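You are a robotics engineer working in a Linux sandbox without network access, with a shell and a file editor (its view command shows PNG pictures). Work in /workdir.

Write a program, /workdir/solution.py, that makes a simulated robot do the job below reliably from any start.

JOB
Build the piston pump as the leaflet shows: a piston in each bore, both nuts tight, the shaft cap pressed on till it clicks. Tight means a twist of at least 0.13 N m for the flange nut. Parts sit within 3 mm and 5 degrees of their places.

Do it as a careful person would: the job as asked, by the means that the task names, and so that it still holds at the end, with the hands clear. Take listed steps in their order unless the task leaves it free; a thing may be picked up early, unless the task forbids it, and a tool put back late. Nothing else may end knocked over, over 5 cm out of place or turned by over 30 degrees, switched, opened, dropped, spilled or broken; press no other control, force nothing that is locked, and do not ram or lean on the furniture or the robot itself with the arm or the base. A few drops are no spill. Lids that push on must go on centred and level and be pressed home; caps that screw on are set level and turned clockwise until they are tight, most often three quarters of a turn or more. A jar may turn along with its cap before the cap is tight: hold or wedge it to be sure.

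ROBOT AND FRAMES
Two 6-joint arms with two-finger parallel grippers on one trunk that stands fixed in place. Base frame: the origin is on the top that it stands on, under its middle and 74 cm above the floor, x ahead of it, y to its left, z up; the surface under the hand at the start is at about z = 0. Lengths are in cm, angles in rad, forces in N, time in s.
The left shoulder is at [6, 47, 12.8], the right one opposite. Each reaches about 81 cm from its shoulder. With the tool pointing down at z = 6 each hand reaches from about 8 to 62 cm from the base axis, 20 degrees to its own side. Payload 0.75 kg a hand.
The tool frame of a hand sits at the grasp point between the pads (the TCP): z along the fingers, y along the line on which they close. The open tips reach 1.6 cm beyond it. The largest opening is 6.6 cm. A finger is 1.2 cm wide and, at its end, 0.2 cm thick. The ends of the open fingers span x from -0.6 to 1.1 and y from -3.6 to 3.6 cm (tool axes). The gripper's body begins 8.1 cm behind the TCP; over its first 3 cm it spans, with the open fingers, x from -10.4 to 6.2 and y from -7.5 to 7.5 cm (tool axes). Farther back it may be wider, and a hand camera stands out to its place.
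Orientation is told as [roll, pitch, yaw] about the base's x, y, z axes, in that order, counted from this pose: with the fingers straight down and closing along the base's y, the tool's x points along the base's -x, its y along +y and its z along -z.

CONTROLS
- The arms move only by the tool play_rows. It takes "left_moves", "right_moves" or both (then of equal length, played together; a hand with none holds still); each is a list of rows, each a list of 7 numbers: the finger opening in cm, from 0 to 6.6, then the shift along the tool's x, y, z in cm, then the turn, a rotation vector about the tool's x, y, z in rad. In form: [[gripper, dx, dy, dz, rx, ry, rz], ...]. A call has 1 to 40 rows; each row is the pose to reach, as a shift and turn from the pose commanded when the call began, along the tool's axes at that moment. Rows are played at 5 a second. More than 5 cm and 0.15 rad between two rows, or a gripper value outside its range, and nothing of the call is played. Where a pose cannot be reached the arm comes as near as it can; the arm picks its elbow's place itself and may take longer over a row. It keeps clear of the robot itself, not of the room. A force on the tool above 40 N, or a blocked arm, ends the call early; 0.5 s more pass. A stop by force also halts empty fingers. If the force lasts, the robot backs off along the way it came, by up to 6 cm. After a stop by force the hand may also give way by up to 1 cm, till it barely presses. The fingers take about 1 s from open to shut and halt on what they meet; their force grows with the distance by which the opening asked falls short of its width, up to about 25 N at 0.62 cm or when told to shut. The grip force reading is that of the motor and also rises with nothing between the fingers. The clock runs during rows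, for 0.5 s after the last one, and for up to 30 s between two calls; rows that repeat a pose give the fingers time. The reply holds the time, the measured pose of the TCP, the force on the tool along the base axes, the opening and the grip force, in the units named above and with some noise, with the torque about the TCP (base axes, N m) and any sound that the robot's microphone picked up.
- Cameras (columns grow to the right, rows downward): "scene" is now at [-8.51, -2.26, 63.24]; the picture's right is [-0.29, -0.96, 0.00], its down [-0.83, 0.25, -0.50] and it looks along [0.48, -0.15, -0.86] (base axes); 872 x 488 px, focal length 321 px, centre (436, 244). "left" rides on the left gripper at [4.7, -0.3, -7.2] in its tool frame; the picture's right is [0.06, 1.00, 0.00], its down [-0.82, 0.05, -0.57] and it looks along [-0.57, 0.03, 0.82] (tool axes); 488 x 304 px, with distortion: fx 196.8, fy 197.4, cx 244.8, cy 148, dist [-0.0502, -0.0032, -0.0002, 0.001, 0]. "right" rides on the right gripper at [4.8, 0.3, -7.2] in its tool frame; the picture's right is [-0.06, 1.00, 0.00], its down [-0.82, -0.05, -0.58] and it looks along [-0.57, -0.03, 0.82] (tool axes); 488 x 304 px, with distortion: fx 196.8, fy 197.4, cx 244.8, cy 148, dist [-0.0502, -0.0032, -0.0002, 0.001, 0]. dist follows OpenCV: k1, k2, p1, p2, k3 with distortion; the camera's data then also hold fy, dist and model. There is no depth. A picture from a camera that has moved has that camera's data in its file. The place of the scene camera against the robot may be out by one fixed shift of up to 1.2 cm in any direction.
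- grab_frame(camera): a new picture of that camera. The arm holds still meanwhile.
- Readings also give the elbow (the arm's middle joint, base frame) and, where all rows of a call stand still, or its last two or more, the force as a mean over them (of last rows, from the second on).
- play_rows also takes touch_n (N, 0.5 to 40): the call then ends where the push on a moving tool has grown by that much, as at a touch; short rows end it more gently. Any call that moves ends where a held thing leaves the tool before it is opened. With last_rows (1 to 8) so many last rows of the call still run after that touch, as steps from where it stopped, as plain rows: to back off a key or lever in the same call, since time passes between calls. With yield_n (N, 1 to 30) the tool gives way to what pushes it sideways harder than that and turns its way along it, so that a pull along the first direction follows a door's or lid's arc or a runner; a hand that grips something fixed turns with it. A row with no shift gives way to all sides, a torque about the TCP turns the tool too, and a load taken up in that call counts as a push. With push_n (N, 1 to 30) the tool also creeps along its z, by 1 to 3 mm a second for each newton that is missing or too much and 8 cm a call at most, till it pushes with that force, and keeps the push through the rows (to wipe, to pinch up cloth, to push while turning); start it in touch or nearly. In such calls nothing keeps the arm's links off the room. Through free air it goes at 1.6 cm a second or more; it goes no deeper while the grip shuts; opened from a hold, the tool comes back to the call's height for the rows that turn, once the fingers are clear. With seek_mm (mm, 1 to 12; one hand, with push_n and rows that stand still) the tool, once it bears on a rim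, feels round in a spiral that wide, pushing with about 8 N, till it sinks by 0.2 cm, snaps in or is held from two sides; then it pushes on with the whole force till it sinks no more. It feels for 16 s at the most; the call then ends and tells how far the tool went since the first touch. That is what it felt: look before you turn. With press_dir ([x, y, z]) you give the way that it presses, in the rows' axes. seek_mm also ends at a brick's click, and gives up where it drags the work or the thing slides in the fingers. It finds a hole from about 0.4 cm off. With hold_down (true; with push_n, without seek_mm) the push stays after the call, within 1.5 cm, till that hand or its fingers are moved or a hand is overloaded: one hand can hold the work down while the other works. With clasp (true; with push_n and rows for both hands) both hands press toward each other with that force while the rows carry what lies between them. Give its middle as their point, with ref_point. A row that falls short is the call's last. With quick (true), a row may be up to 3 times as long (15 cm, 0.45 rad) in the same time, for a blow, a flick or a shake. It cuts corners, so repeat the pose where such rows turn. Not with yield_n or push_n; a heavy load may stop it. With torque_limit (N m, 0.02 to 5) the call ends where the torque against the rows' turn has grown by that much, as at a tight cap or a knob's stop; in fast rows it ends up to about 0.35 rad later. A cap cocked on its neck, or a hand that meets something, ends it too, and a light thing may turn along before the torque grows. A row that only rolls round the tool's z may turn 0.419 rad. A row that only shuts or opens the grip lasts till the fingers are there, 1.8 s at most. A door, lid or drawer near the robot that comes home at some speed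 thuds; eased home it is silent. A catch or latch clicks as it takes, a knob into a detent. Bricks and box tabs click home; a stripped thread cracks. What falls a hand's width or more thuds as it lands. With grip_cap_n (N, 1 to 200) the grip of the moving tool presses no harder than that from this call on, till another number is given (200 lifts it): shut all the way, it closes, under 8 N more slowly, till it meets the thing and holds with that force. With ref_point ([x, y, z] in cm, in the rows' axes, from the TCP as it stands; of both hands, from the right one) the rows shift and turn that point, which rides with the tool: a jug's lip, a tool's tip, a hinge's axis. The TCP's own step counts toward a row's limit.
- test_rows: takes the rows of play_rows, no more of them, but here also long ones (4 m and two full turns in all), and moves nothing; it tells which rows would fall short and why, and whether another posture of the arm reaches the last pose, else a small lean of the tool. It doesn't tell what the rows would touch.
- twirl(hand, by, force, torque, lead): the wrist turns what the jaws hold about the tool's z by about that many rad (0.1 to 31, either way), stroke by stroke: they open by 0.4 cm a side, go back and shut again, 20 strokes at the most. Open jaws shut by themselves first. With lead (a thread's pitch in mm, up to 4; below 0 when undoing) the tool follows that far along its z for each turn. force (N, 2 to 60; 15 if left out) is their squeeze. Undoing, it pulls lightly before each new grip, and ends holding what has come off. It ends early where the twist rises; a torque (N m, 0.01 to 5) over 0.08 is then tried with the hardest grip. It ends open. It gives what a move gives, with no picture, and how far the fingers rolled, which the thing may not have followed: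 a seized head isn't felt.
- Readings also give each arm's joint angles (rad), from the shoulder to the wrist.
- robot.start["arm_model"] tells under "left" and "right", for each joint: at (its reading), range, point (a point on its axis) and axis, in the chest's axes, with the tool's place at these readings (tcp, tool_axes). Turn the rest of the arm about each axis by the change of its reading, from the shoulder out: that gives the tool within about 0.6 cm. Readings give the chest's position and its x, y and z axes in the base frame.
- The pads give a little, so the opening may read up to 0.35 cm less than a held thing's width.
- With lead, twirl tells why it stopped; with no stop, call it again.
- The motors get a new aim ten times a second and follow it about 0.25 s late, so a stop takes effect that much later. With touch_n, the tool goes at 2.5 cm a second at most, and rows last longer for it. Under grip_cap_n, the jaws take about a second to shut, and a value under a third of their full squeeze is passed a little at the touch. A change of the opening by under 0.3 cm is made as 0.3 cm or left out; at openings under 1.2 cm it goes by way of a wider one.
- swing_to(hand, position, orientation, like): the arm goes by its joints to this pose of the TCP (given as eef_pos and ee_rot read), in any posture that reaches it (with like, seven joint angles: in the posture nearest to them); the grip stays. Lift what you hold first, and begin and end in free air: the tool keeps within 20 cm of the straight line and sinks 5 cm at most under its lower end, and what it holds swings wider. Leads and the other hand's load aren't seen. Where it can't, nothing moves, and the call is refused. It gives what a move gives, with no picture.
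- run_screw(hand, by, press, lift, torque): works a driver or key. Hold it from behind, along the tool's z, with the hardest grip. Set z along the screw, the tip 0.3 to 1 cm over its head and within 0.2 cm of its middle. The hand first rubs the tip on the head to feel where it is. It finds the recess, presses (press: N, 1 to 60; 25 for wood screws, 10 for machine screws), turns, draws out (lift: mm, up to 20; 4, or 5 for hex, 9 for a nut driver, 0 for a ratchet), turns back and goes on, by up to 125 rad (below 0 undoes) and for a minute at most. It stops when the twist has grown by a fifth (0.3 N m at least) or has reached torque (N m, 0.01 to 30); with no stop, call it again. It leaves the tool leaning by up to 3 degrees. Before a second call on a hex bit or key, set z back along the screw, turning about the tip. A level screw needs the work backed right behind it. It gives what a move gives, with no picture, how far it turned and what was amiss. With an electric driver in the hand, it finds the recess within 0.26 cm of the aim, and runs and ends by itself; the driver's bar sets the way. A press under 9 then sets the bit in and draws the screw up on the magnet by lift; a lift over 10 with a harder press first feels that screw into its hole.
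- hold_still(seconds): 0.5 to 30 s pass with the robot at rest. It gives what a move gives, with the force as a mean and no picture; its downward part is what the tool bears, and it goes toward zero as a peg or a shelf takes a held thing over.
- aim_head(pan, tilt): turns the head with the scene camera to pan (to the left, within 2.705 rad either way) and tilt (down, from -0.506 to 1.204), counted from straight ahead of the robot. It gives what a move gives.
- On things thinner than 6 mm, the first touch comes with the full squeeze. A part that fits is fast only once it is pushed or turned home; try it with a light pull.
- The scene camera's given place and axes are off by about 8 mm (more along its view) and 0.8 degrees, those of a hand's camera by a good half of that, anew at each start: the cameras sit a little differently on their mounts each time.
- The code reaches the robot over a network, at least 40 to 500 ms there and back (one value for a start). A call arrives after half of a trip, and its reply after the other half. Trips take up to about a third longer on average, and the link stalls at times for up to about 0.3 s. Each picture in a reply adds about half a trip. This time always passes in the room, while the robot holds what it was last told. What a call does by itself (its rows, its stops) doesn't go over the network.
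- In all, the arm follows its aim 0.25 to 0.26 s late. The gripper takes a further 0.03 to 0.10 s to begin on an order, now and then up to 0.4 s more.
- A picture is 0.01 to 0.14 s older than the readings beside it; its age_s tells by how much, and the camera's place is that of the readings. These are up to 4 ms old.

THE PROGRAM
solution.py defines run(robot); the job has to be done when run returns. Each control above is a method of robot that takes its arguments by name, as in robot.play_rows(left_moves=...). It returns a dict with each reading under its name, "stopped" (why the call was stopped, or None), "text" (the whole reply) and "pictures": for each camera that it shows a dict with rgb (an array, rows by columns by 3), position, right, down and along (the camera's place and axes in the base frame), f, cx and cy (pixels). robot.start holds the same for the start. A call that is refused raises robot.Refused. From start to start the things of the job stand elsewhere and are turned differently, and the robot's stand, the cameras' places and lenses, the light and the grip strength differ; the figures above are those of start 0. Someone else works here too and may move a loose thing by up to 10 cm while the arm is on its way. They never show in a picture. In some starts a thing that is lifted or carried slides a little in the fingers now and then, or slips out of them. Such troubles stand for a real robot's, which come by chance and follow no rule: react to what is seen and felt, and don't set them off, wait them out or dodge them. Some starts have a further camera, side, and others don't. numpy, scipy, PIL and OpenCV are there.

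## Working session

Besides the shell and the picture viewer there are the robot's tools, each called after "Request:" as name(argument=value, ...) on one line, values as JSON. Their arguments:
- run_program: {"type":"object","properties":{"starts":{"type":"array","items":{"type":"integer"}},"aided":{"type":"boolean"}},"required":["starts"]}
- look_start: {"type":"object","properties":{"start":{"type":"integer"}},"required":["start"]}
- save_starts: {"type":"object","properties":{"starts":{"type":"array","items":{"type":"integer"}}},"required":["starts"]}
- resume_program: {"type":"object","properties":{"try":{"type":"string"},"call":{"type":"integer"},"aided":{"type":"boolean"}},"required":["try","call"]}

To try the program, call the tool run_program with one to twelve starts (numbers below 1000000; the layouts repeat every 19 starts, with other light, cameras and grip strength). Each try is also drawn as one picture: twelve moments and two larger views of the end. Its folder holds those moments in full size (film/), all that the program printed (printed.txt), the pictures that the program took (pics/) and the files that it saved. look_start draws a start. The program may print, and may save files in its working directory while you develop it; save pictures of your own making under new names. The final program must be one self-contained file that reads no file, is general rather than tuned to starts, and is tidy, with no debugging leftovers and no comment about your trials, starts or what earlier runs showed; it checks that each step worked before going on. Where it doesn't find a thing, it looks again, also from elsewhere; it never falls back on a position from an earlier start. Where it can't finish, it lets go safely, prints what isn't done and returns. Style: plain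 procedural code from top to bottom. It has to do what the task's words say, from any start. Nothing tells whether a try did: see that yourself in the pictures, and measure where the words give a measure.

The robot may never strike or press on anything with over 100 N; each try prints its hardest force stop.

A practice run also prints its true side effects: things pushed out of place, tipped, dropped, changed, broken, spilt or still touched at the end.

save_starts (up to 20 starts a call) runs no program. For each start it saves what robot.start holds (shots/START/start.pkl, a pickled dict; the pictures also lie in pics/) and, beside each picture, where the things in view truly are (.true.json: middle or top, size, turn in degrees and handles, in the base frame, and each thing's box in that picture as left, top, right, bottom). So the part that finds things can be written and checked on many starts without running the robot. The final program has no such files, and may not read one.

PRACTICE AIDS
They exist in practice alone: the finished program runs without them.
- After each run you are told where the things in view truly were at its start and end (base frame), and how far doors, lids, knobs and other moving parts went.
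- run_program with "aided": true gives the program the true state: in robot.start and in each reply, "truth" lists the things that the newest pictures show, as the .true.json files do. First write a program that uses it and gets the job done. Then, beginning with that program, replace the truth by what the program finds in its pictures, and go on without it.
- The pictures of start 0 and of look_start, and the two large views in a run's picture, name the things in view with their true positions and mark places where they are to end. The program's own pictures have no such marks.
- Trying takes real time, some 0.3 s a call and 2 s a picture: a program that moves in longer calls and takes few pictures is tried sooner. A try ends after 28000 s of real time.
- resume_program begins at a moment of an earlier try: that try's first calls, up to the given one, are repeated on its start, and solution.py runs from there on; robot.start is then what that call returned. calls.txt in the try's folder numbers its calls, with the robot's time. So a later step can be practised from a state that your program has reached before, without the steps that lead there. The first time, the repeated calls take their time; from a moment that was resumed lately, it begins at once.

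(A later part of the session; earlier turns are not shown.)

```bash
cd /workdir/dev; cat src/g_work.py
```

```text
# ---------------------------------------------------------------- taking and putting

IN_GRIP = np.array([0.05, 0.03, 0.06, 0.012, 0.03, 0.015])
SAGGED = (0.03, 0.03, 0.6, 0.005, 0.005, 0.005)
SLID = (0.03, 0.03, 2.0, 0.01, 0.01, 0.01)
SLIPPED = (0.3, 0.03, 0.5, 0.02, 0.2, 0.06)
IN_PLACE = np.array([0.05, 0.05, 0.03, 0.008, 0.008, 0.03])
ASKEW = (0.25, 0.25, 0.4, 0.08, 0.08, 0.1)
PLAY = {'shaft': (0.5, 0.5, 1, 2.5, 2.5, 1), 'piston': (1.5, 1.5, 2, 8, 8, 0.1), 'nut': (1, 1, 2, 3, 3, 3)}
# How far the loose parts of the pump may shift whenever it is touched.
WOBBLE = {'barrel': (0.025, 0.025, 0, 0, 0, 0.015), 'collar': (0.02, 0.02, 0, 0, 0, 0),
          'retainer': (0.025, 0.025, 0, 0.004, 0.004, 0.06), 'shaft': (0.025, 0.025, 0, 0.005, 0.005, 0.015)}
# How far a part is pushed past what stops it.
OVERSHOOT = {'valve plate': 0.7, 'thrust plate': 0.7, 'piston': 1.15, 'bearing': 2.6, 'nut': 0.8, 'cap': 2.0}
# How far a part may be left to slide down its guide by itself.
DROPS = {'thrust plate': 0.5}
SOCKETS = {'piston rack': 1.8, 'shaft rack': 2.8}
# Where to aim, try after try, ahead and aside of a seat: the camera tells least well how far ahead a part is.
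RETRIES = ((0, 0), (-0.1, 0), (0.1, 0), (0, 0.1), (0, -0.1), (-0.2, 0), (0.2, 0))
# A place for a part: what carries it, its pose on that, the height over it at which it meets the first rim, and the
# height at which it is let go if it is then pressed or screwed home.
Seat = namedtuple('Seat', 'carrier pose gate release', defaults=[0])


def resting_pose(name):
    pose = pose_of(name)
    return pose if lean_of(pose) > 0.12 else levelled(pose)


def seat_pose(seat):
    return levelled(pose_of(seat.carrier)) @ seat.pose


def off_seat(name, seat):
    return inv(seat.pose) @ relative(name, seat.carrier)[0]


def tops_of(names):
    return np.array([moved(pose_of(name), np.array([0, 0, part_of(name).height])) for name in names])


def on_pump(name):
    return name in BODIES and BODIES[name]['parent'] in ('base', 'barrel')


def refit_round(view, seat):
    """Fits what carries a seat, and on the pump also the parts that guide the next ones."""
    if seat.carrier in RACKS:
        track(view, seat.carrier, NUDGED)
    else:
        guides = 'retainer' if on_pump('retainer') else 'collar', 'barrel', 'shaft', 'housing'
        for name in ('base', *filter(on_pump, guides)):
            # Without its tip, the shaft's flanks say next to nothing about how it leans.
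            if name != 'shaft' or visible_edges(view, name)[0][:, 2].max(initial=0) > 10.7:
                fit(view, name, 0.5)


def loosen_pump():
    for name in filter(on_pump, WOBBLE):
        loosen(name, WOBBLE[name])


def check_place(hand, name):
    """Makes sure that a part still stands where it was seen."""
    view, parent = look(hand), BODIES[name]['parent']
    fit(view, hand + ' fingers')
    if parent in RACKS and visible_edges(view, parent)[1] > 0.2 and not track(view, parent, NUDGED):
        raise Mishap(parent)
    if not track(view, name, NUDGED * (0.4 if parent else 1)) and not has_toppled(name):
        raise Mishap(name)


def check_hold(name, share, seat=None):
    """Sees how a part sits in the fingers, and where it is against its seat."""
    view, pose = look(BODIES[name]['parent']), pose_of(name)
    if seat:
        refit_round(view, seat)
    pads = inv(BODIES[name]['pose']) @ frame(TIP - (0, 0, part_of(name).depth))
    loosen(name, about(pads, IN_GRIP * share))
    shifts = [about(inv(pose) @ frame(pose[:3, 3]), SAGGED), about(pads, SLIPPED)]
    return track(view, name, *shifts, *[SLID] * (name == 'shaft'))


def take(name, hand, grip):
    arm, part = ARMS[hand], part_of(name)

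    def above(height):
        return raised(resting_pose(name) @ grip, height)
    clear = 1.3 if is_lying(pose_of(name)) else part.height - part.pinch + part.depth
    arm['opening'], STATE['aimed'] = part.opening, above(0)
    # A tilted hand has to stand back to see the part.
    height, pointing = max(clear + 3.2, SAFE_HEIGHT - moved(above(0), TIP)[2]), above(0)[:3, 2]
    back = max(0, height / -pointing[2] - 4 / (norm(pointing[:2]) + 1e-6)) * (above(0)[2, 0] < 0)
    travel(hand, frame(pointing * (-back, -back, 0)) @ above(height))
    check_place(hand, name)
    if back:
        travel(hand, above(clear + 3.2))
    use_trim(hand, 'take', BODIES[name]['parent'] or name)
    dive(hand, above(clear + 1.0), TIP)
    check_place(hand, name)
    line_up(hand, above(0.08), TIP, 0.11, max(2.2, clear + 1))
    set_grip(hand, 0)
    if abs(arm['width'] + 0.1 - part.width) > 0.33:
        raise Mishap(name)
    held = inv(pose_of(hand)) @ pose_of(name)
    place_body(name, hand, frame((0, -moved(held, np.array([0, 0, part.pinch]))[1], 0)) @ held, np.zeros(6))
    arm['held'] = name
    STATE['stock'].discard(name)
    if strain(name, hand, pose_of(hand)) > 2.5:
        heave(hand)
    else:
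        slide(hand, raised(pose_of(hand), 4.0), 1.0)
    check_hold(name, 1)


def aim(name, seat, height):
    """The tool's pose that holds a part this high over its seat, in line with what guides it there."""
    pose = raised(seat_pose(seat), height)
    if seat.carrier == 'barrel' and on_pump('shaft'):
        shaft = pose_of('shaft')
        pose[:2, 3] = (shaft[:3, 3] + shaft[:3, 2] * min(10.8, pose[2, 3] - shaft[2, 3]))[:2]
    elif seat.carrier == 'barrel' and name == 'retainer':
        pose[:2, 3] = pose_of('collar')[:2, 3]
    elif seat.carrier == 'barrel' and kind_of(name) == 'piston':
        holes = moved(pose_of('retainer'), np.array([(*polar(BORE_CIRCLE, k * TURN / 7), 0.4) for k in range(7)]))
        pose[:2, 3] += 0.7 * (holes[norm(holes - pose[:3, 3], axis=1).argmin()] - pose[:3, 3])[:2]
    return pose @ inv(BODIES[name]['pose'])


def foot_of(name):
    return BODIES[name]['pose'][:3, 3]


def retainer_tilt(name):
    """The retainer rocks on its collar under the lightest touch, so its tilt tells when a piston bears on it."""
    view, cov = look(BODIES[name]['parent']), STATE['cov'].copy()
    x, y = relative(name, 'retainer')[0][:2, 3]
    pivot = upright(yaw=np.arctan2(y, x)) @ upright(1.49)
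    loosen('retainer', about(pivot, (0.04, 0.04, 0.005, 0.02, 0.1, 0.03)))
    found = best_fit(view, 'retainer')
    STATE['cov'] = cov
    if found['merit'] < 0.4:
        return 1.0
    return twist(inv(relative('retainer', view['camera'])[0] @ pivot) @ found['pose'] @ pivot)[4]


def stand_piston(name, seat):
    """Sets a piston's foot into the mouth of its hole. The arm's own creep does the last millimetres."""
    hand, goal = BODIES[name]['parent'], aim(name, seat, seat.release)
    outward = np.array([*polar(0.2, bearing_from(hand, goal[:3, 3])), 1])
    line_up(hand, frame(0.3 * outward) @ goal, foot_of(name), 0.055)
    for _ in range(10):
        height = -miss(hand, goal, foot_of(name))[2]
        if height < -0.06 or height < 0.14 and retainer_tilt(name) > 0.03:
            break
        wait(np.clip((height - 0.1) * 20, 1, 4))


def has_entered(name, seat, lean):
    """Whether a part is on its seat, or far enough in to be pressed or screwed home."""
    off, lead_in = off_seat(name, seat), 0.35 if name == 'bearing' else 0.55
    highest = max(seat.release + 0.33, min(seat.gate - lead_in, seat.release + 2.4) if seat.release else 0)
    return norm(off[:2, 3]) < 0.4 + 0.04 * (seat.pose @ off)[2, 3] and off[2, 3] < highest and lean_of(off) < lean


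def bears_on_rim(name, seat):
    """Whether a plate or a piston has landed on the rim. Pushing would only turn it in the fingers."""
    sink = 0.18 if kind_of(name) == 'piston' else 0.27 if name in RACKS['plate rack'] else -np.inf
    return seat.carrier and off_seat(name, seat)[2, 3] > seat.gate - sink


def insert(name, seat):
    """Lines a part up over the first rim on its way, dives through it and goes on down."""
    hand, bottom, gripped = BODIES[name]['parent'], max(seat.release, 0.1), BODIES[name]['pose']
    # The arm gives way forward under load. That frees a ring that was aimed short, and jams one that went too far.
    short = 0 if kind_of(name) in ('piston', 'retainer') else 0.035
    for attempt, (ahead, aside) in enumerate(RETRIES):
        offset = frame(about_z(bearing_from(hand, pose_of(name)[:3, 3])) @ (ahead - short, aside, 0))
        line_up(hand, offset @ aim(name, seat, seat.gate + 0.3), foot_of(name), 0.07 if seat.gate else 0.3)
        entry = offset @ aim(name, seat, max(seat.gate - 0.6, bottom - 0.05))
        dive(hand, entry, foot_of(name), learn=False)
        for _ in range(3):
            if bears_on_rim(name, seat):
                sway(hand, entry, foot_of(name))
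        if off_seat(name, seat)[2, 3] > bottom + 0.1 and name != 'retainer' and not bears_on_rim(name, seat):
            overshoot = OVERSHOOT.get(kind_of(name), 1.2) * (1 + 0.08 * attempt)
            push_down(hand, offset @ aim(name, seat, bottom), foot_of(name), overshoot)
            ease(hand)
        sure = check_hold(name, 0.5) or off_seat(name, seat)[2, 3] < bottom + 0.2
        if sure and has_entered(name, seat._replace(pose=raised(seat.pose, DROPS.get(name, 0))), 0.15):
            return
        slide(hand, raised(pose_of(hand), seat.gate + 1.2 - off_seat(name, seat)[2, 3]), 1.0)
        get_in_step(hand)
        loosen_pump()
        if not check_hold(name, 1, seat) or lean_of(inv(gripped) @ BODIES[name]['pose']) > 0.3:
            break
    raise Mishap(name)


def let_go(hand, opening, rise):
    ARMS[hand]['held'], height = None, pose_of(hand)[2, 3]
    set_grip(hand, opening)
    slide(hand, raised(pose_of(hand), rise + max(0, height - pose_of(hand)[2, 3])), 1.0)


def headroom(name, seat):
    """How high over its seat a part has to come in: the housing passes over the whole shaft."""
    return 12.4 if name == 'housing' and seat.carrier else seat.gate


def check_rest(hand, name, seat):
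    """Sees how a part has come to rest."""
    view = look(hand)
    if seat.carrier:
        fit(view, 'base' if on_pump(name) else seat.carrier, 0.5)
    seen = track(view, name, ASKEW)
    refit_round(view, seat)
    return seen and off_seat(name, seat)[2, 3] > -0.5


def put(name, seat):
    hand, entry = BODIES[name]['parent'], headroom(name, seat)
    STATE['aimed'] = None
    travel(hand, aim(name, seat, entry + 3.0))
    check_hold(name, 0.25, seat)
    STATE['aimed'] = aim(name, seat, seat.release)
    use_trim(hand, 'put', kind_of(name), seat.carrier)
    dive(hand, aim(name, seat, entry + 0.9), foot_of(name))
    check_hold(name, 0 if kind_of(name) == 'piston' else 0.25, seat)
    if entry > seat.gate:
        lower(hand, aim(name, seat, seat.gate + 1.0), 0.6)
        check_hold(name, 0.25, seat)
    if kind_of(name) == 'piston' and seat.release > seat.gate - 0.5:
        stand_piston(name, seat)
    else:
        insert(name, seat)
    height = max(seat.release, off_seat(name, seat)[2, 3] - 0.15) if seat.release else 0
    doubt = IN_PLACE * PLAY.get(kind_of(name), 1) if seat.carrier else (0.3, 0.3, 0.02, 0.002, 0.002, 0.05)
    place_body(name, seat.carrier, raised(seat.pose, height), doubt)
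    part = part_of(name)
    let_go(hand, part.opening, part.height - part.pinch + 3)
    loosen_pump()
    seen = seat.release or check_rest(hand, name, seat)
    if entry - height > 4.5:
        slide(hand, raised(pose_of(hand), entry - height - 2), 1.0)
    if not seen:
        raise Mishap(name)


def carry(name, seat):
    """Takes a part to a seat with one hand, if one can reach both. Tells whether it could."""
    cost, hand, grip, turn = plan_move(name, resting_pose(name), seat)
    if cost < np.inf:
        take(name, hand, grip)
        put(name, seat._replace(pose=seat.pose @ turn))
    return cost < np.inf


def free_spots(name):
    """Poses on the table with room round them. Those that are roomy and near to both arms come first."""
    solids, corners, spots = obstacles([name])[1:], corners_of(name)[::3], []
    for position in grid(np.arange(14, 57, 3), np.arange(-42, 43, 3), (0,)):
        for yaw in (0, TURN / 4) if part_of(name).symmetry == 2 else (0,):
            spot = upright(*position, yaw)
            room = clearance(moved(spot, corners), solids)
            if norm(position) > 20 and room > 1.5:
                spots.append((max(range_from(hand, position) for hand in HANDS) - 4 * room, spot))
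    return [spot for _, spot in sorted(spots, key=lambda spot: spot[0])]


def hand_over(name, seat):
    """Stands a part on the table, at the place from which it is taken on to its seat most easily. Tells whether it could."""
    ways = []
    for spot in free_spots(name):
        cost = plan_move(name, resting_pose(name), Seat(None, spot, 0))[0]
        cost += plan_move(name, spot, seat)[0] if cost < np.inf else 0
        ways += [(cost, spot)] if cost < np.inf else []
        if len(ways) == 6:
            break
    return bool(ways) and carry(name, Seat(None, min(ways, key=lambda way: way[0])[1], 0))


def rake(name):
    """Draws a fallen part that cannot be gripped toward the open table, with the tips of the shut fingers."""
    if BODIES[name]['parent'] or name in STATE['stock']:
        return
    corners, solids = moved(pose_of(name), corners_of(name)), obstacles([name])[1:]
    way = max((np.array([*polar(3, angle), 0]) for angle in SPINS),
              key=lambda step: clearance(corners + step / 6, solids) + 0.3 * clearance(corners + step, solids))
    middle = middle_of(name, pose_of(name))
    top = corners[np.argsort(norm(corners - middle, axis=1))[:len(corners) // 3], 2].max()
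    hand, (tool,) = easiest([[tool_pose((*middle[:2], top), heading, tilt) @ frame(-TIP)]
                             for heading in SPINS[::3] for tilt in NEAR_TILTS], 4, 0, [name])
    ARMS[hand]['opening'] = 0
    travel(hand, raised(tool, 4))
    use_trim(hand, 'rake')
    line_up(hand, raised(tool, 0.5), TIP, 0.15)
    lower(hand, raised(tool, -0.5))
    slide(hand, frame(way) @ raised(tool, -0.5), 0.5)
    slide(hand, raised(pose_of(hand), 3), 1.0)


def bring_out(name):
    """Brings a part that lies awkwardly into the open, gripped anywhere along it if it can be gripped at all."""
    source = pose_of(name)
    tools = [[source @ upright(z=-back) @ grip_on(name, source, spin, tilt)] for spin in SPINS
             for back in ((0, 2, 3.6) if kind_of(name) in SLIM else (0,)) for tilt in (-1.9, -1.6, -1.3, 1.3, 1.6, 1.9)]
    try:
        hand, (tool,) = easiest(tools, 4, part_of(name).opening, [name])
    except Mishap:
        rake(name)
    else:
        take(name, hand, inv(source) @ tool)
    recover(name)


def stand_up(name, seat):
    """Stands a part up that has toppled: a slim one in its socket, any other on the table."""
    rack = rack_of(name)
    if kind_of(name) not in SLIM and hand_over(name, seat):
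        lose(name)
    elif kind_of(name) not in SLIM or rack not in BODIES or not carry(name, Seat(rack, vacancies(name)[0], SOCKETS[rack])):
        bring_out(name)


def set_down(hand):
    """Sets what a hand holds on the table, as upright as the arm can hold it."""
    name, here = ARMS[hand]['held'], pose_of(hand)[:3, 3]
    solids, points = obstacles([name]), np.vstack([hull_points(ARMS[hand]['width'] + 1), held_points(hand)])
    tools = [tool_pose(spot[:3, 3], bearing_from(hand, spot[:3, 3]), tilt)
             for spot in free_spots(name)[::2] for tilt in (*FAR_TILTS, -0.3, -0.6, -0.8)]
    tools = [raised(tool, 0.1 - moved(tool, points)[:, 2].min()) for tool in tools]
    tool = min(tools, key=lambda tool: awkwardness(hand, tool, 3, points, solids) + 0.03 * norm(tool[:3, 3] - here)
               + 6 * lean_of(tool @ BODIES[name]['pose']))
    travel(hand, raised(tool, 4))
    use_trim(hand, 'set down')
    push_down(hand, tool, TIP, 0.7)
    ease(hand)


def recover(name):
    """Gets the hand clear after a mishap, and forgets the thing that it happened to."""
    hand = STATE['busy'] or 'left'
    if STATE['aimed'] is not None:
        STATE['shunned'], STATE['aimed'] = STATE['shunned'] + [STATE['aimed']], None
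    if ARMS[hand]['held'] and not has_let_slip(hand):
        try:
            set_down(hand)
        except Mishap:
            pass
    lose(name)
    if name in STATE['stock'] and rack_of(name):
        STATE['stock'].discard(name)
        lose(rack_of(name))
    let_go(hand, max(ARMS[hand]['opening'], min(OPEN, ARMS[hand]['width'] + 1.2)), 4.0)
    loosen_pump()


def is_seated(name, seat):
    turn = wrapped(yaw_of(off_seat(name, seat)), TURN / part_of(name).symmetry)
    turned = abs(turn) > {'valve plate': 0.055, 'retainer': 0.08}.get(name, TURN)
    return on_pump(name) and not turned and has_entered(name, seat, 0.2 if kind_of(name) == 'piston' else 0.09)


def install(name, seat):
    """Brings a part to its seat, from wherever it is or gets to."""
    STATE['shunned'], finds = [], []
    for _ in range(14):
        try:
            if name not in BODIES:
                find(name, seat, [place for k, place in enumerate(finds) if is_near(place, finds[:k], 2)])
                finds += [] if BODIES[name]['parent'] else [middle_of(name, pose_of(name))]
            if is_seated(name, seat):
                return
            if STATE['shunned'] and on_pump('shaft') and seat.carrier == 'barrel':
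                refit_round(look_at(tops_of(['shaft'])[0], 6), seat)
            if is_lying(pose_of(name)):
                stand_up(name, seat)
            elif not carry(name, seat) and not hand_over(name, seat):
                rake(name)
                recover(name)
        except Mishap as mishap:
            recover(mishap.args[0])
    raise Stuck(f'the {name} could not be brought to its place')
```

```bash
cd /workdir/dev; cat src/h_special.py src/i_main.py
```

```text
# ---------------------------------------------------------------- pistons, nuts and cap

STROKE = TURN / 6
DROP_PER_STROKE = 0.025
TIGHT = 0.24
ROLL = np.eye(6)[5]


def check_seats(hand, seats, home=False):
    """Sees how high each of these parts stands in its seat."""
    view = look(hand)
    for name, seat in seats.items():
        if not find_on_seat(view, name, seat, home):
            raise Mishap(name)


def press(seats, beyond):
    """Presses one or two parts with the fingertips until they are home or this far beyond. Gives the height that is left:
    from above, touch tells that better than sight."""
    names = list(seats)
    seat, tops = seats[names[0]], tops_of(names)
    home = seat_pose(seat)[2, 3] + part_of(names[0]).height
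    middle, across = tops.mean(0), tops[-1] - tops[0]
    headings = np.arctan2(across[1], across[0]) + TURN / 4 + np.arange(0, TURN, TURN / (2 if len(names) == 2 else 16))
    opening = 2.3 if 'bearing' in seats else max(0.3, norm(across) - 0.25)
    hand, (tool, _) = easiest([[tool_pose((*middle[:2], z + 0.4), heading, tilt) @ frame(-TIP) for z in (middle[2], home)]
                               for heading in headings for tilt in TILTS], 3.2, opening, names)
    tips = TIP + (0.4 * (lean_of(tool @ POINTING_DOWN) > 0.1), 0, 0.1)

    def over(points, height):
        pose = tool.copy()
        pose[:3, 3] = (*points.mean(0)[:2], points[:, 2].max() + height) - tool[:3, :3] @ tips
        return pose
    ARMS[hand]['opening'] = opening
    travel(hand, over(tops, 3.4))
    check_seats(hand, seats)
    if not all(is_seated(name, seats[name]) for name in names):
        return np.inf
    use_trim(hand, 'press', kind_of(names[0]))
    doubt = max(0, tops[:, 2].max() - tops_of(names)[:, 2].max())
    dive(hand, over(tops_of(names), doubt + 1.3), tips)
    refit_round(look(hand), seat)
    line_up(hand, over(tops_of(names), doubt + 0.5), tips, 0.1)
    homes = np.array(places_of(names)) if kind_of(names[0]) == 'piston' else tops_of(names)
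    homes[:, 2] = home - beyond
    left = push_down(hand, over(homes, 0), tips, 4.2) - beyond
    slide(hand, raised(pose_of(hand), tops[:, 2].max() + 3.4 - moved(pose_of(hand), tips)[2]), 1.0)
    loosen_pump()
    check_seats(hand, seats, left < 0.5)
    return left


def press_in(seats, clicks=0):
    """Brings one or two push-fit parts into their seats and presses them home, with as many clicks as they should give."""
    clicks += STATE['clicks']
    for attempt in range(6):
        for name, seat in seats.items():
            install(name, seat)
        try:
            if press(seats, 0.6 * (STATE['clicks'] < clicks)) < 0.25 + 0.05 * attempt and STATE['clicks'] >= clicks:
                break
        except Mishap as mishap:
            recover(mishap.args[0])
    else:
        raise Stuck(f'the {name} does not go home')
    for name, seat in seats.items():
        place_body(name, seat.carrier, seat.pose, IN_PLACE * PLAY['shaft'])
    if 'shaft' in seats:
        fit(look(STATE['busy']), 'shaft')


def fit_pistons(numbers):
    """The loose retainer tips if one piston is pushed into it alone. So the first two are stood on opposite holes and
    pressed in together; they then hold the retainer for the others."""
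    release = 4.0 if len(numbers) == 2 else 2.1
    press_in({f'piston {number + 1}': Seat('barrel', upright(*polar(BORE_CIRCLE, number * TURN / 7), 1.1), 4.3, release)
              for number in numbers})


def is_tight(hand, end):
    """Turns on in small steps until the twist stays high, or the nut's corners begin to force the jaws apart."""
    arm, twists, width = ARMS[hand], [0, 0], ARMS[hand]['width']
    while arm['command'][5] < end + 0.3:
        reply = send(hand, [arm['command'] + 0.03 * ROLL] * 2)
        twists.append(abs(np.dot(reply[hand + '_wrist_torque'], pose_of(hand)[:3, 2])))
        width = min(width, arm['width'])
        if min(twists[-3:]) > TIGHT or arm['width'] > width + 0.045:
            return np.mean(twists[-3:]) > 0.16 and max(twists[-3:]) > TIGHT
        if len(twists) > 6 and np.mean(twists[-4:]) < 0.09:
            break
    return False


def run_nut(name, hand, first, angle):
    """Screws a nut down by rolling the wrist to and fro, and tells whether it got tight. The jaws begin open round it."""
    arm, nut, lag = ARMS[hand], BODIES[name]['pose'], np.array([0, 0, -0.1])
    widest = part_of(name).width + 0.15 + 0.6 * lean_of(first @ POINTING_DOWN)

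    def goal():
        return raised(pose_of('base') @ first, nut[2, 3])

    def stroke_start():
        q = motor_angles(hand, frame(lag) @ goal())
        return q + (leads(hand, q)[1] + arm['trim']['angles']) * (1 - ROLL)
    start = stroke_start()
    send(hand, [start + angle * ROLL])
    for _ in range(48):
        lag = np.clip(lag + 0.5 * miss(hand, goal(), TIP * (0, 0, 1)), -0.7, 0.7)
        set_grip(hand, 0)
        if not part_of(name).width - 0.25 < arm['width'] < widest:
            return False
        angles = np.linspace(angle, STROKE, 2 + int((STROKE - angle) / (0.1 if nut[2, 3] < 5.4 else 0.22)))[1:]
        if send(hand, [start + turned * ROLL for turned in angles], torque_limit=0.13)['stopped']:
            return is_tight(hand, start[5] + STROKE)
        if arm['width'] > widest:
            return False
        nut[2, 3], arm['opening'] = max(5.2, nut[2, 3] - DROP_PER_STROKE), 2.6
        end, start, angle = arm['command'], stroke_start(), 0
        send(hand, [end, start + STROKE * ROLL, start])
    return False


def check_nut(hand, name):
    view = look(hand)
    refit_round(view, Seat('base', None, 0))
    loosen(name, (0.03, 0.03, 0.03, 0.005, 0.005, 0.25))
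    if not track(view, name, (0.05, 0.05, 0.4, 0.02, 0.02, 0.2)):
        raise Mishap(name)


def tighten(name, side):
    """The fingers have room for a sixth of a turn only, facing the housing and leaning a little away from it.
    At the edge of its reach the hand also has to lean aside, and then grips higher to stay off the nut's flange."""
    stud = pose_of('base') @ upright(side * STUD, 0, 0.4, np.pi * (side > 0))
    starts = [raised(stud, np.clip(0.8 * np.hypot(away, aside) - 0.06, 0, 0.25)) @ frame(rotation=(aside, -away, 0))
              @ tool_pose((0, 0, 0), heading + STROKE / 2) @ frame(-TIP * (0, 0, 1))
              for away, aside, heading in grid((0.08, 0, 0.16, 0.3), (0, -0.1, 0.1, -0.2, 0.2), (0, -0.15, 0.15, -0.3, 0.3))
              if aside or not heading]
    hand, (first, _) = easiest([[raised(start, 5.2), raised(start, 5.2) @ upright(yaw=STROKE)] for start in starts],
                               3.3, 2.6, [name], 0.3)
    first = inv(pose_of('base')) @ raised(first, -5.2)
    facing = yaw_of(first @ upright(yaw=STROKE / 2))

    def above(height, angle):
        return raised(pose_of('base') @ first, BODIES[name]['pose'][2, 3] + height) @ upright(yaw=angle)
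    ARMS[hand]['opening'] = 2.8
    travel(hand, above(4.0, STROKE / 2))
    check_nut(hand, name)
    angle = (facing - yaw_of(BODIES[name]['pose']) + 0.08) % STROKE - 0.08
    use_trim(hand, 'turn', name)
    dive(hand, above(1.8, angle), TIP)
    line_up(hand, above(0.05, angle), TIP, 0.12)
    tight = run_nut(name, hand, first, angle)
    BODIES[name]['pose'] = upright(side * STUD, 0, BODIES[name]['pose'][2, 3], yaw_of(relative(hand, 'base')[0]) + STROKE / 2)
    let_go(hand, 2.8, 3.5)
    check_nut(hand, name)
    return tight and BODIES[name]['pose'][2, 3] < 5.6


def fit_nut(name, side):
    for _ in range(16):
        if not on_pump(name):
            install(name, Seat('base', upright(side * STUD, 0, 5.2), 1.8, 1.1))
        try:
            if tighten(name, side):
                return
        except Mishap as mishap:
            recover(mishap.args[0])
    raise Stuck(f'{name} does not get tight')




# ---------------------------------------------------------------- the job

def nearer_stud():
    """The side of the base whose stud is nearer to the nuts."""
    return 1 if 'nut 1' not in BODIES or relative('nut 1', 'base')[0][0, 3] > 0 else -1


def fit_nuts():
    side = nearer_stud()
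    fit_nut('nut 1', side)
    fit_nut('nut 2', -side)


STEPS = [
    ('valve plate', install, 'valve plate', Seat('base', upright(z=4.0), 1.6)),
    ('barrel', install, 'barrel', Seat('base', upright(z=4.6), 1.0)),
    ('collar', install, 'collar', Seat('barrel', upright(z=4.0), 1.0)),
    ('retainer', install, 'retainer', Seat('barrel', upright(z=4.9), 0.5)),
    *[(f'piston in bore {numbers[0] + 1}', fit_pistons, numbers) for numbers in ((0, 3), (5,), (1,), (4,), (6,), (2,))],
    ('shaft', press_in, {'shaft': Seat('barrel', upright(z=1.0), 4.4, 0.1)}),
    ('thrust plate', install, 'thrust plate', Seat('barrel', upright(z=5.85), 5.95)),
    ('bearing', press_in, {'bearing': Seat('barrel', upright(z=6.4), 5.4, 4.3)}),
    ('housing', install, 'housing', Seat('base', upright(z=4.0), 7.0)),
    ('nuts', fit_nuts),
    ('cap', press_in, {'cap': Seat('barrel', upright(z=10.25), 1.55, 0.25)}, 1),
]


def clear_hands():
    """Sets down what is still held and takes both hands away from the work."""
    for arm in ARMS.values():
        if arm['held']:
            recover(arm['held'])
    if STATE['busy']:
        park(STATE['busy'])


def run(robot):
    begin(robot)
    done = 0
    try:
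        look_round()
        for _, action, *arguments in STEPS:
            action(*arguments)
            done += 1
    except Exception as trouble:
        print(f'Stopped by {trouble!r}. Not done:', ', '.join(step[0] for step in STEPS[done:]))
    try:
        clear_hands()
    except Exception as trouble:
        print(f'The hands could not be cleared: {trouble!r}')
```

```bash
cd /workdir/dev; ps aux | grep redo | head; cat src/e_plan.py
```

```text
agent    25124  0.0  0.0   4320  2668 ?        S    07:18   0:00 grep redo
# ---------------------------------------------------------------- planning grips and ways

TIP = np.array([0.37, 0, 1.63])
TILTS = (0, 0.15, 0.3, 0.45, 0.6)
FAR_TILTS = (*TILTS, 0.75, 0.9)
NEAR_TILTS = (0, 0.15, -0.15, 0.3, -0.3, 0.45, -0.45)
RIGHTING_TILTS = (-0.7, 0.85, -0.85, 1.0)
SPINS = np.arange(ROUND) * TURN / ROUND
SAFE_HEIGHT = 12.5


def hull_points(opening):
    """Points all over the gripper, in the tool's frame."""
    points = [grid(np.linspace(-3, 3, 5), np.linspace(-7.5, 7.5, 13), (-8.1, -11)),
              grid((-10.8, -8, -5.5), (-2.5, 0, 2.5), (-10.2, -12.5, -15)), grid((6.6, 4), (-1.5, 1.5), (-7.2, -10)),
              grid((-3, 3), (-3, 3), (-14, -17, -20, -23))]
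    for back in (0, 0.5, 1, 1.7, 2.5, 3.3, 4.2, 5.2, 6.2, 7.4, 8.6):
        across = np.linspace(max(-0.122 - 0.366 * back, -2.5), 0.875 + 0.197 * back, 3 + int(back / 2))
        for side in (1, -1):
            points.append(grid(across, side * (opening / 2 + np.array([0.1 * back, 0.21 + 0.44 * back])), (TIP[2] - back,)))
    return np.vstack(points)


def held_points(hand):
    name = ARMS[hand]['held']
    return moved(BODIES[name]['pose'], edges_of(name, np.array([99, 0, 0]))[::3, :3])


def obstacles(without=()):
    """The solids of all things that stand in the room, with the table and the robot's own column and feet."""
    names = [name for name in BODIES if name not in without and BODIES[name]['parent'] not in HANDS]
    fixed = solid([(0, 0, 1, 0)]) + rod(5.5, 0, 3) + rod(3.5, 0, 70, -1)
    for arm in ARMS.values():
        fixed += rod(10.5, 0, 5, *arm['shoulder'][:2]) + rod(7.5, 0, 17, *arm['shoulder'][:2])
    return np.concatenate([pieces_of(fixed, 'solid'), solids_of(names, np.eye(4))])


def clearance(points, solids):
    middle = points.mean(0)
    near = (solids[..., :3] @ middle - solids[..., 3]).max(1) < norm(points - middle, axis=1).max() + 4
    solids = solids[near].astype(np.float32)
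    gaps = points.astype(np.float32) @ solids[..., :3].reshape(-1, 3).T - solids[..., 3].ravel()
    return gaps.reshape(len(points), -1, FACES).max(2).min(initial=4)


def arm_clearance(hand, q):
    """How far the forearm stays from the leaflet, the only thing that is tall enough to be in its way."""
    if 'leaflet' not in BODIES:
        return 4
    points = links(hand, q)[1]
    return clearance(np.linspace(points[2], points[3], 8), solids_of(['leaflet'], np.eye(4)) + (0, 0, 0, 3))


def is_lying(pose):
    return lean_of(pose) > 1


def grip_on(name, source, spin, tilt):
    """The tool's pose in the frame of the part that it grips. The fingertips stay off the table."""
    pinch, depth = part_of(name).pinch, part_of(name).depth
    if is_lying(source):
        depth = 0.4
    elif source[2, 3] < 1 or not BODIES[name]['parent']:
        depth = min(depth, pinch - 0.08)
    if kind_of(name) == 'nut':
        spin, pinch = spin + TURN / 12, pinch + 0.3 * abs(tilt) * (not is_lying(source))
    return tool_pose((0, 0, pinch), spin, tilt) @ frame((0, 0, depth) - TIP)


def crowding(hand, tool):
    """By how many cm the hand is nearer to its own shoulder than the robot allows. Its wide side needs more room, and
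    low down so do fingers that point outward."""
    outward = np.array([*polar(1, bearing_from(hand, tool[:3, 3])), 0])
    wide, pointing, low = abs(outward @ tool[:3, 1]), outward @ tool[:3, 2], np.clip((9 - tool[2, 3]) / 5, 0, 1)
    needed = 12.8 + 3.7 * wide + low * (1.5 + 1.6 * wide + max(22 * pointing, 5.5 * pointing))
    return max(0, needed - range_from(hand, tool[:3, 3]))


def awkwardness(hand, tool, rise, points, solids, slant=0.1):
    """The cost of working at a pose and straight above it: infinite if it is out of reach, if something is in the way or
    if the jaws slant too much. A pose at which something has just gone wrong costs more."""
    postures = [motor_angles(hand, raised(tool, height)) for height in (0, rise)]
    if not all(in_range(q, 0.06) for q in postures) or abs(tool[2, 1]) > slant:
        return np.inf
    gap = min(clearance(moved(raised(tool, height), points), solids) for height in (0, rise / 2, rise))
    cramped = clearance(moved(tool, points[points[:, 2] < -2]), solids)
    if gap < -0.05 or min(arm_clearance(hand, q) for q in postures) < 0.5:
        return np.inf
    failures = sum(norm(twist(inv(tool) @ other) * (0.1, 0.1, 0.1, 1, 1, 1)) < 0.4 for other in STATE['shunned'])
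    return (4 * max(0, 0.5 - gap) + 2 * max(0, 1.5 - cramped) + 3 * max(0, 1.0 - postures[1][2]) + 6 * crowding(hand, tool)
            + 0.15 * postures[0][5] ** 2 + 0.3 * abs(postures[0][3]) + 1.5 * failures)


def strain(name, hand, tool):
    """By how many cm a heavy part is too far out for the shoulder to raise it with ease."""
    return max(0, range_from(hand, moved(tool, np.array([0, 0, -11]))) - 52) * (name in ('barrel', 'housing'))


def easiest(choices, rise, opening, without, slant=0.1):
    """Of several lists of tool poses, the one that is easiest for one of the hands, with that hand."""
    solids, points = obstacles(without), hull_points(opening)
    costs = [(max(awkwardness(hand, tool, rise, points, solids, slant) + 8 * abs(tool[2, 1]) for tool in tools)
              + 4 * lean_of(tools[0] @ POINTING_DOWN) + 0.5 * (hand != STATE['busy']), hand, tools)
             for hand in HANDS for tools in choices]
    cost, hand, tools = min(costs, key=lambda choice: choice[0])
    if cost == np.inf:
        raise Mishap(without[0])
    return hand, tools


def plan_move(name, source, seat):
    """The best way to take a part from a pose to a seat: the cost, the hand, the grip and the part's turn on the seat."""
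    part, goal, rise = part_of(name), raised(seat_pose(seat), seat.release), headroom(name, seat) - seat.release + 2.6
    solids, points = obstacles([name]), hull_points(part.opening)
    lift = max(4, part.height - part.pinch + 3.3)
    turns = np.subtract.outer(np.arange(ROUND), np.arange(ROUND)) % (ROUND // part.symmetry)
    # A nut is best held by its flats, and the housing so that its ears do not hide the base from the camera.
    likings = {'nut': np.where(np.arange(ROUND) % 7, 2.5, 0), 'housing': 0.8 * np.abs(np.cos(SPINS))}
    liking = likings.get(None if is_lying(source) else kind_of(name), 0 * SPINS)
    best = np.inf, None, None, None
    near = min(range_from(hand, source[:3, 3]) for hand in HANDS) < 18
    for tilt in RIGHTING_TILTS if is_lying(source) else NEAR_TILTS if near else TILTS if seat.carrier else FAR_TILTS:
        # Tilted backward, the camera looks down along a slim part and can no longer tell where its foot is.
        tilting = abs(tilt) * (2 if tilt > 0 or is_lying(source) else 12 if kind_of(name) in SLIM else 3)
        for hand in HANDS if best[0] > tilting else ():
            grips = [grip_on(name, source, spin, tilt) for spin in SPINS]
            taking = liking + [awkwardness(hand, source @ grip, lift, points, solids) + 0.4 * strain(name, hand, source @ grip)
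                               for grip in grips]
            if min(taking) < best[0]:
                putting = [awkwardness(hand, goal @ grip, rise, points, solids) + 0.3 * strain(name, hand, goal @ grip) ** 2
                           if strain(name, hand, goal @ grip) < 3.5 else np.inf for grip in grips]
                costs = np.where((turns == 0) | (kind_of(name) == 'nut'), np.add.outer(taking, putting), np.inf) + tilting
                take, put = np.unravel_index(costs.argmin(), costs.shape)
                if costs[take, put] < best[0]:
                    best = costs[take, put], hand, grips[take], upright(yaw=SPINS[put] - SPINS[take])
    return best


def within_reach(hand, tool):
    """Joint angles for a pose; where it is too far or too high, with the fingers tilted away from the shoulder."""
    across = np.array([*polar(1, bearing_from(hand, tool[:3, 3]) - TURN / 4), 0])
    for tilt in np.arange(0, 1.2, 0.05):
        q = motor_angles(hand, frame(tool[:3, 3], across * tilt) @ frame(-tool[:3, 3]) @ tool)
        if in_range(q, 0.08):
            break
    return np.clip(q, LOWEST + 0.08, HIGHEST - 0.08)


def through(postures):
    legs = [np.linspace(a, b, 2 + int(np.abs(b - a).max() / 0.04))[1:] for a, b in zip(postures, postures[1:])]
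    return np.vstack([postures[0], *legs])


def way_to(hand, tool):
    """The lowest way to a pose that is clear of everything. A long way also passes over all that may have been moved."""
    arm = ARMS[hand]
    points, solids = hull_points(max(arm['opening'], arm['width'])), obstacles()
    if arm['held']:
        points = np.vstack([points, held_points(hand)])
    ends = pose_of(hand), tool
    lowest = 0 if norm((ends[0] - tool)[:2, 3]) < 5 else SAFE_HEIGHT + moved(tool, np.zeros(3))[2] - moved(tool, points)[:, 2].min()
    ways = []
    for height in [lowest] + [height for height in (12, 16, 20, 25, 31, 38, 45) if height > lowest]:
        for pull in (0, 0.35):
            vias = []
            for end in ends:
                inward = (arm['shoulder'] - end[:3, 3]) * (1, 1, 0) * pull * (range_from(hand, end[:3, 3]) > 34)
                high = raised(end, max(0, height - end[2, 3]))
                vias.append([within_reach(hand, high), within_reach(hand, frame(inward) @ high)])
            path = through([arm['q'], *vias[0], *vias[1][::-1], within_reach(hand, tool)])
            tools = [true_tool(hand, q) for q in path]
            away = [min(norm(pose[:3, 3] - end[:3, 3]) for end in ends) for pose in tools]
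            spare = min(min(clearance(moved(pose, points), solids), arm_clearance(hand, q)) - min(2.0, 0.3 * distance)
                        for pose, q, distance in zip(tools, path, away))
            if spare > 0:
                return path
            ways.append((spare, path))
    return max(ways, key=lambda way: way[0])[1]


def travel(hand, tool):
    """Goes from one pose in free air to another, after the other arm has made room."""
    arm, other = ARMS[hand], HANDS[hand == 'left']
    if STATE['busy'] == other:
        park(other)
    STATE['busy'] = hand
    for _ in range(3):
        get_in_step(hand)
        path = way_to(hand, tool)
        follow(hand, timed(hand, path, 3.0))
        short = norm((true_tool(hand, path[-1]) - pose_of(hand))[:3, 3])
        if short < 1.8:
            return
        arm['in step'] = False
        slide(hand, raised(pose_of(hand), 2))
    if short > 5:
        raise Stuck(f'the {hand} arm is blocked')


def heave(hand):
    """Raises a part that is too heavy for the shoulder so far out: the elbow lifts it and the wrist draws it in first."""
    arm = ARMS[hand]
    for _ in range(70):
        q = arm['command'].copy()
        q[[1, 2, 4]] = arm['q'][1] - 0.09, max(0.35, 1.75 - 1.6 * arm['q'][1], q[2] - 0.2), min(q[4] + 0.22, 2.08)
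        send(hand, np.linspace(arm['command'], q, 5)[1:])
        if arm['q'][1] < 0.55:
            break
    arm['in step'] = False


def park(hand):
    travel(hand, tool_pose(ARMS[hand]['shoulder'] * (1, 1, 0) + (26, 0, 36), 0))
    STATE['busy'] = None


# ---------------------------------------------------------------- fine moves
# Small moves stick and jerk. A dive from above, with shoulder, elbow and wrist all sliding, misses its aim by much the
# same amount each time, so the miss is learned and trimmed away. After a dive the arm creeps on downward, smoothly.

def miss(hand, goal, point):
    """How far a point that rides with the tool is from where the goal would have it."""
    return moved(goal, point) - moved(pose_of(hand), point)


def lift_angles(hand, q, point):
    """The change of the joints that lifts a point of the tool straight up by 1 cm."""
    tool, points, axes = links(hand, q)
    motion = np.cross(axes, moved(tool, point) - points)
    change = np.array([0, -0.6, -1, 0, 0, 0])
    change[[0, 4]] = np.linalg.solve(motion[[0, 4], :2].T, -(change @ motion)[:2])
    return change / (change @ motion)[2]


def use_trim(hand, *place):
    """Goes on with the trim that was learned at this place."""
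    arm = ARMS[hand]
    arm['trim'] = arm['trims'].setdefault(place, {'angles': np.zeros(6), 'dives': 0})
    arm['trim']['dives'] = min(arm['trim']['dives'], 2)


def dive(hand, goal, point, height=2.2, learn=True):
    """Comes down onto a pose from this height above it."""
    get_in_step(hand)
    arm, end = ARMS[hand], motor_angles(hand, goal)
    trim, lift = arm['trim'], lift_angles(hand, end, point)
    way = np.where(np.abs(lift) > 0.001, np.sign(lift), 0).astype(int)
    up, down = leads(hand, end)[[1 + way, 1 - way], np.arange(6)] + trim['angles']
    top = end + height * lift
    rising = timed(hand, straight(hand, pose_of(hand), true_tool(hand, top)), 1.3)
    falling = np.linspace(top, end, 2 + int(max(1, height / 0.8)))
    send(hand, [*(rising + up), top + up, *(falling + down)])
    if learn and arm['in step']:
        trim['dives'] += 1
        trim['angles'] = np.clip(trim['angles'] + (end - arm['q']) / min(trim['dives'], 3), -0.03, 0.03)


def line_up(hand, goal, point, tolerance, height=2.2):
    """Dives onto a pose again and again until a point of the tool is where it should be."""
    for attempt in range(7):
        dive(hand, goal, point, height)
        if norm(miss(hand, goal, point) * (1, 1, 0.5)) < tolerance * (1 + attempt / 5):
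            return True
    return False


def lower(hand, goal, speed=0.6):
    """Goes on straight down to a pose."""
    return follow(hand, timed(hand, straight(hand, pose_of(hand), goal), speed), ARMS[hand]['trim']['angles'])


def push_down(hand, goal, point, overshoot):
    """Goes down to a pose in steps and makes up for the arm's lag. The soft arm pushes with some 9 N for each cm that
    it is asked to go beyond what stops it, so the overshoot limits the force. Gives the height that is left."""
    aside, lag, stalls, height, clicks = np.zeros(3), 0, 0, -miss(hand, goal, point)[2], STATE['clicks']
    for _ in range(30):
        wanted = max(0, height - 0.8)
        depth = min(overshoot, height - wanted + lag)
        reply = lower(hand, frame(aside) @ raised(goal, height - depth), 0.4)
        off = miss(hand, goal, point)
        gained, height = height + off[2], -off[2]
        stalls = stalls + 1 if gained < 0.05 else 0
        if height < 0.03 or stalls and depth == overshoot or stalls > 2 and height < 0.3:
            break
        if reply['stopped'] or STATE['clicks'] > clicks:
            break
        aside = np.clip(aside + 0.6 * off * (gained > 0.1), -0.3, 0.3) * (1, 1, 0)
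        lag = np.clip(lag + 0.6 * (height - wanted) + 0.2 * (wanted == 0), 0, overshoot)
    return height


def ease(hand):
    """Takes the push off a part. Otherwise the hand would spring down as it opens."""
    lower(hand, raised(pose_of(hand), -0.08))


def sway(hand, goal, point):
    """Swings the arm to either side while the wrist draws a point in or out to its aim, so that a ring which bears
    lightly on a rim can find its way in."""
    arm, rows = ARMS[hand], np.arange(1, 23)
    swing = 0.16 / range_from(hand, goal[:3, 3]) + LEAD[1, 0]
    bend = -miss(hand, goal, point)[:2] @ polar(1, bearing_from(hand, goal[:3, 3])) / 21.6
    lead = (arm['command'] - arm['q'])[4]
    bend += np.sign(bend) * max(0, LEAD[1, 4] - np.sign(bend) * lead) * (abs(bend) > 0.002)
    commands = np.tile(arm['command'], (len(rows), 1))
    commands[:, 0] += swing * np.interp(rows, (0, 5, 15, 22), (0, 1, -1, 0.4))
    commands[:, 4] += bend * np.minimum(1, rows / 5)
    send(hand, commands)


def wait(seconds):
    return note(STATE['robot'].hold_still(seconds=seconds))
```

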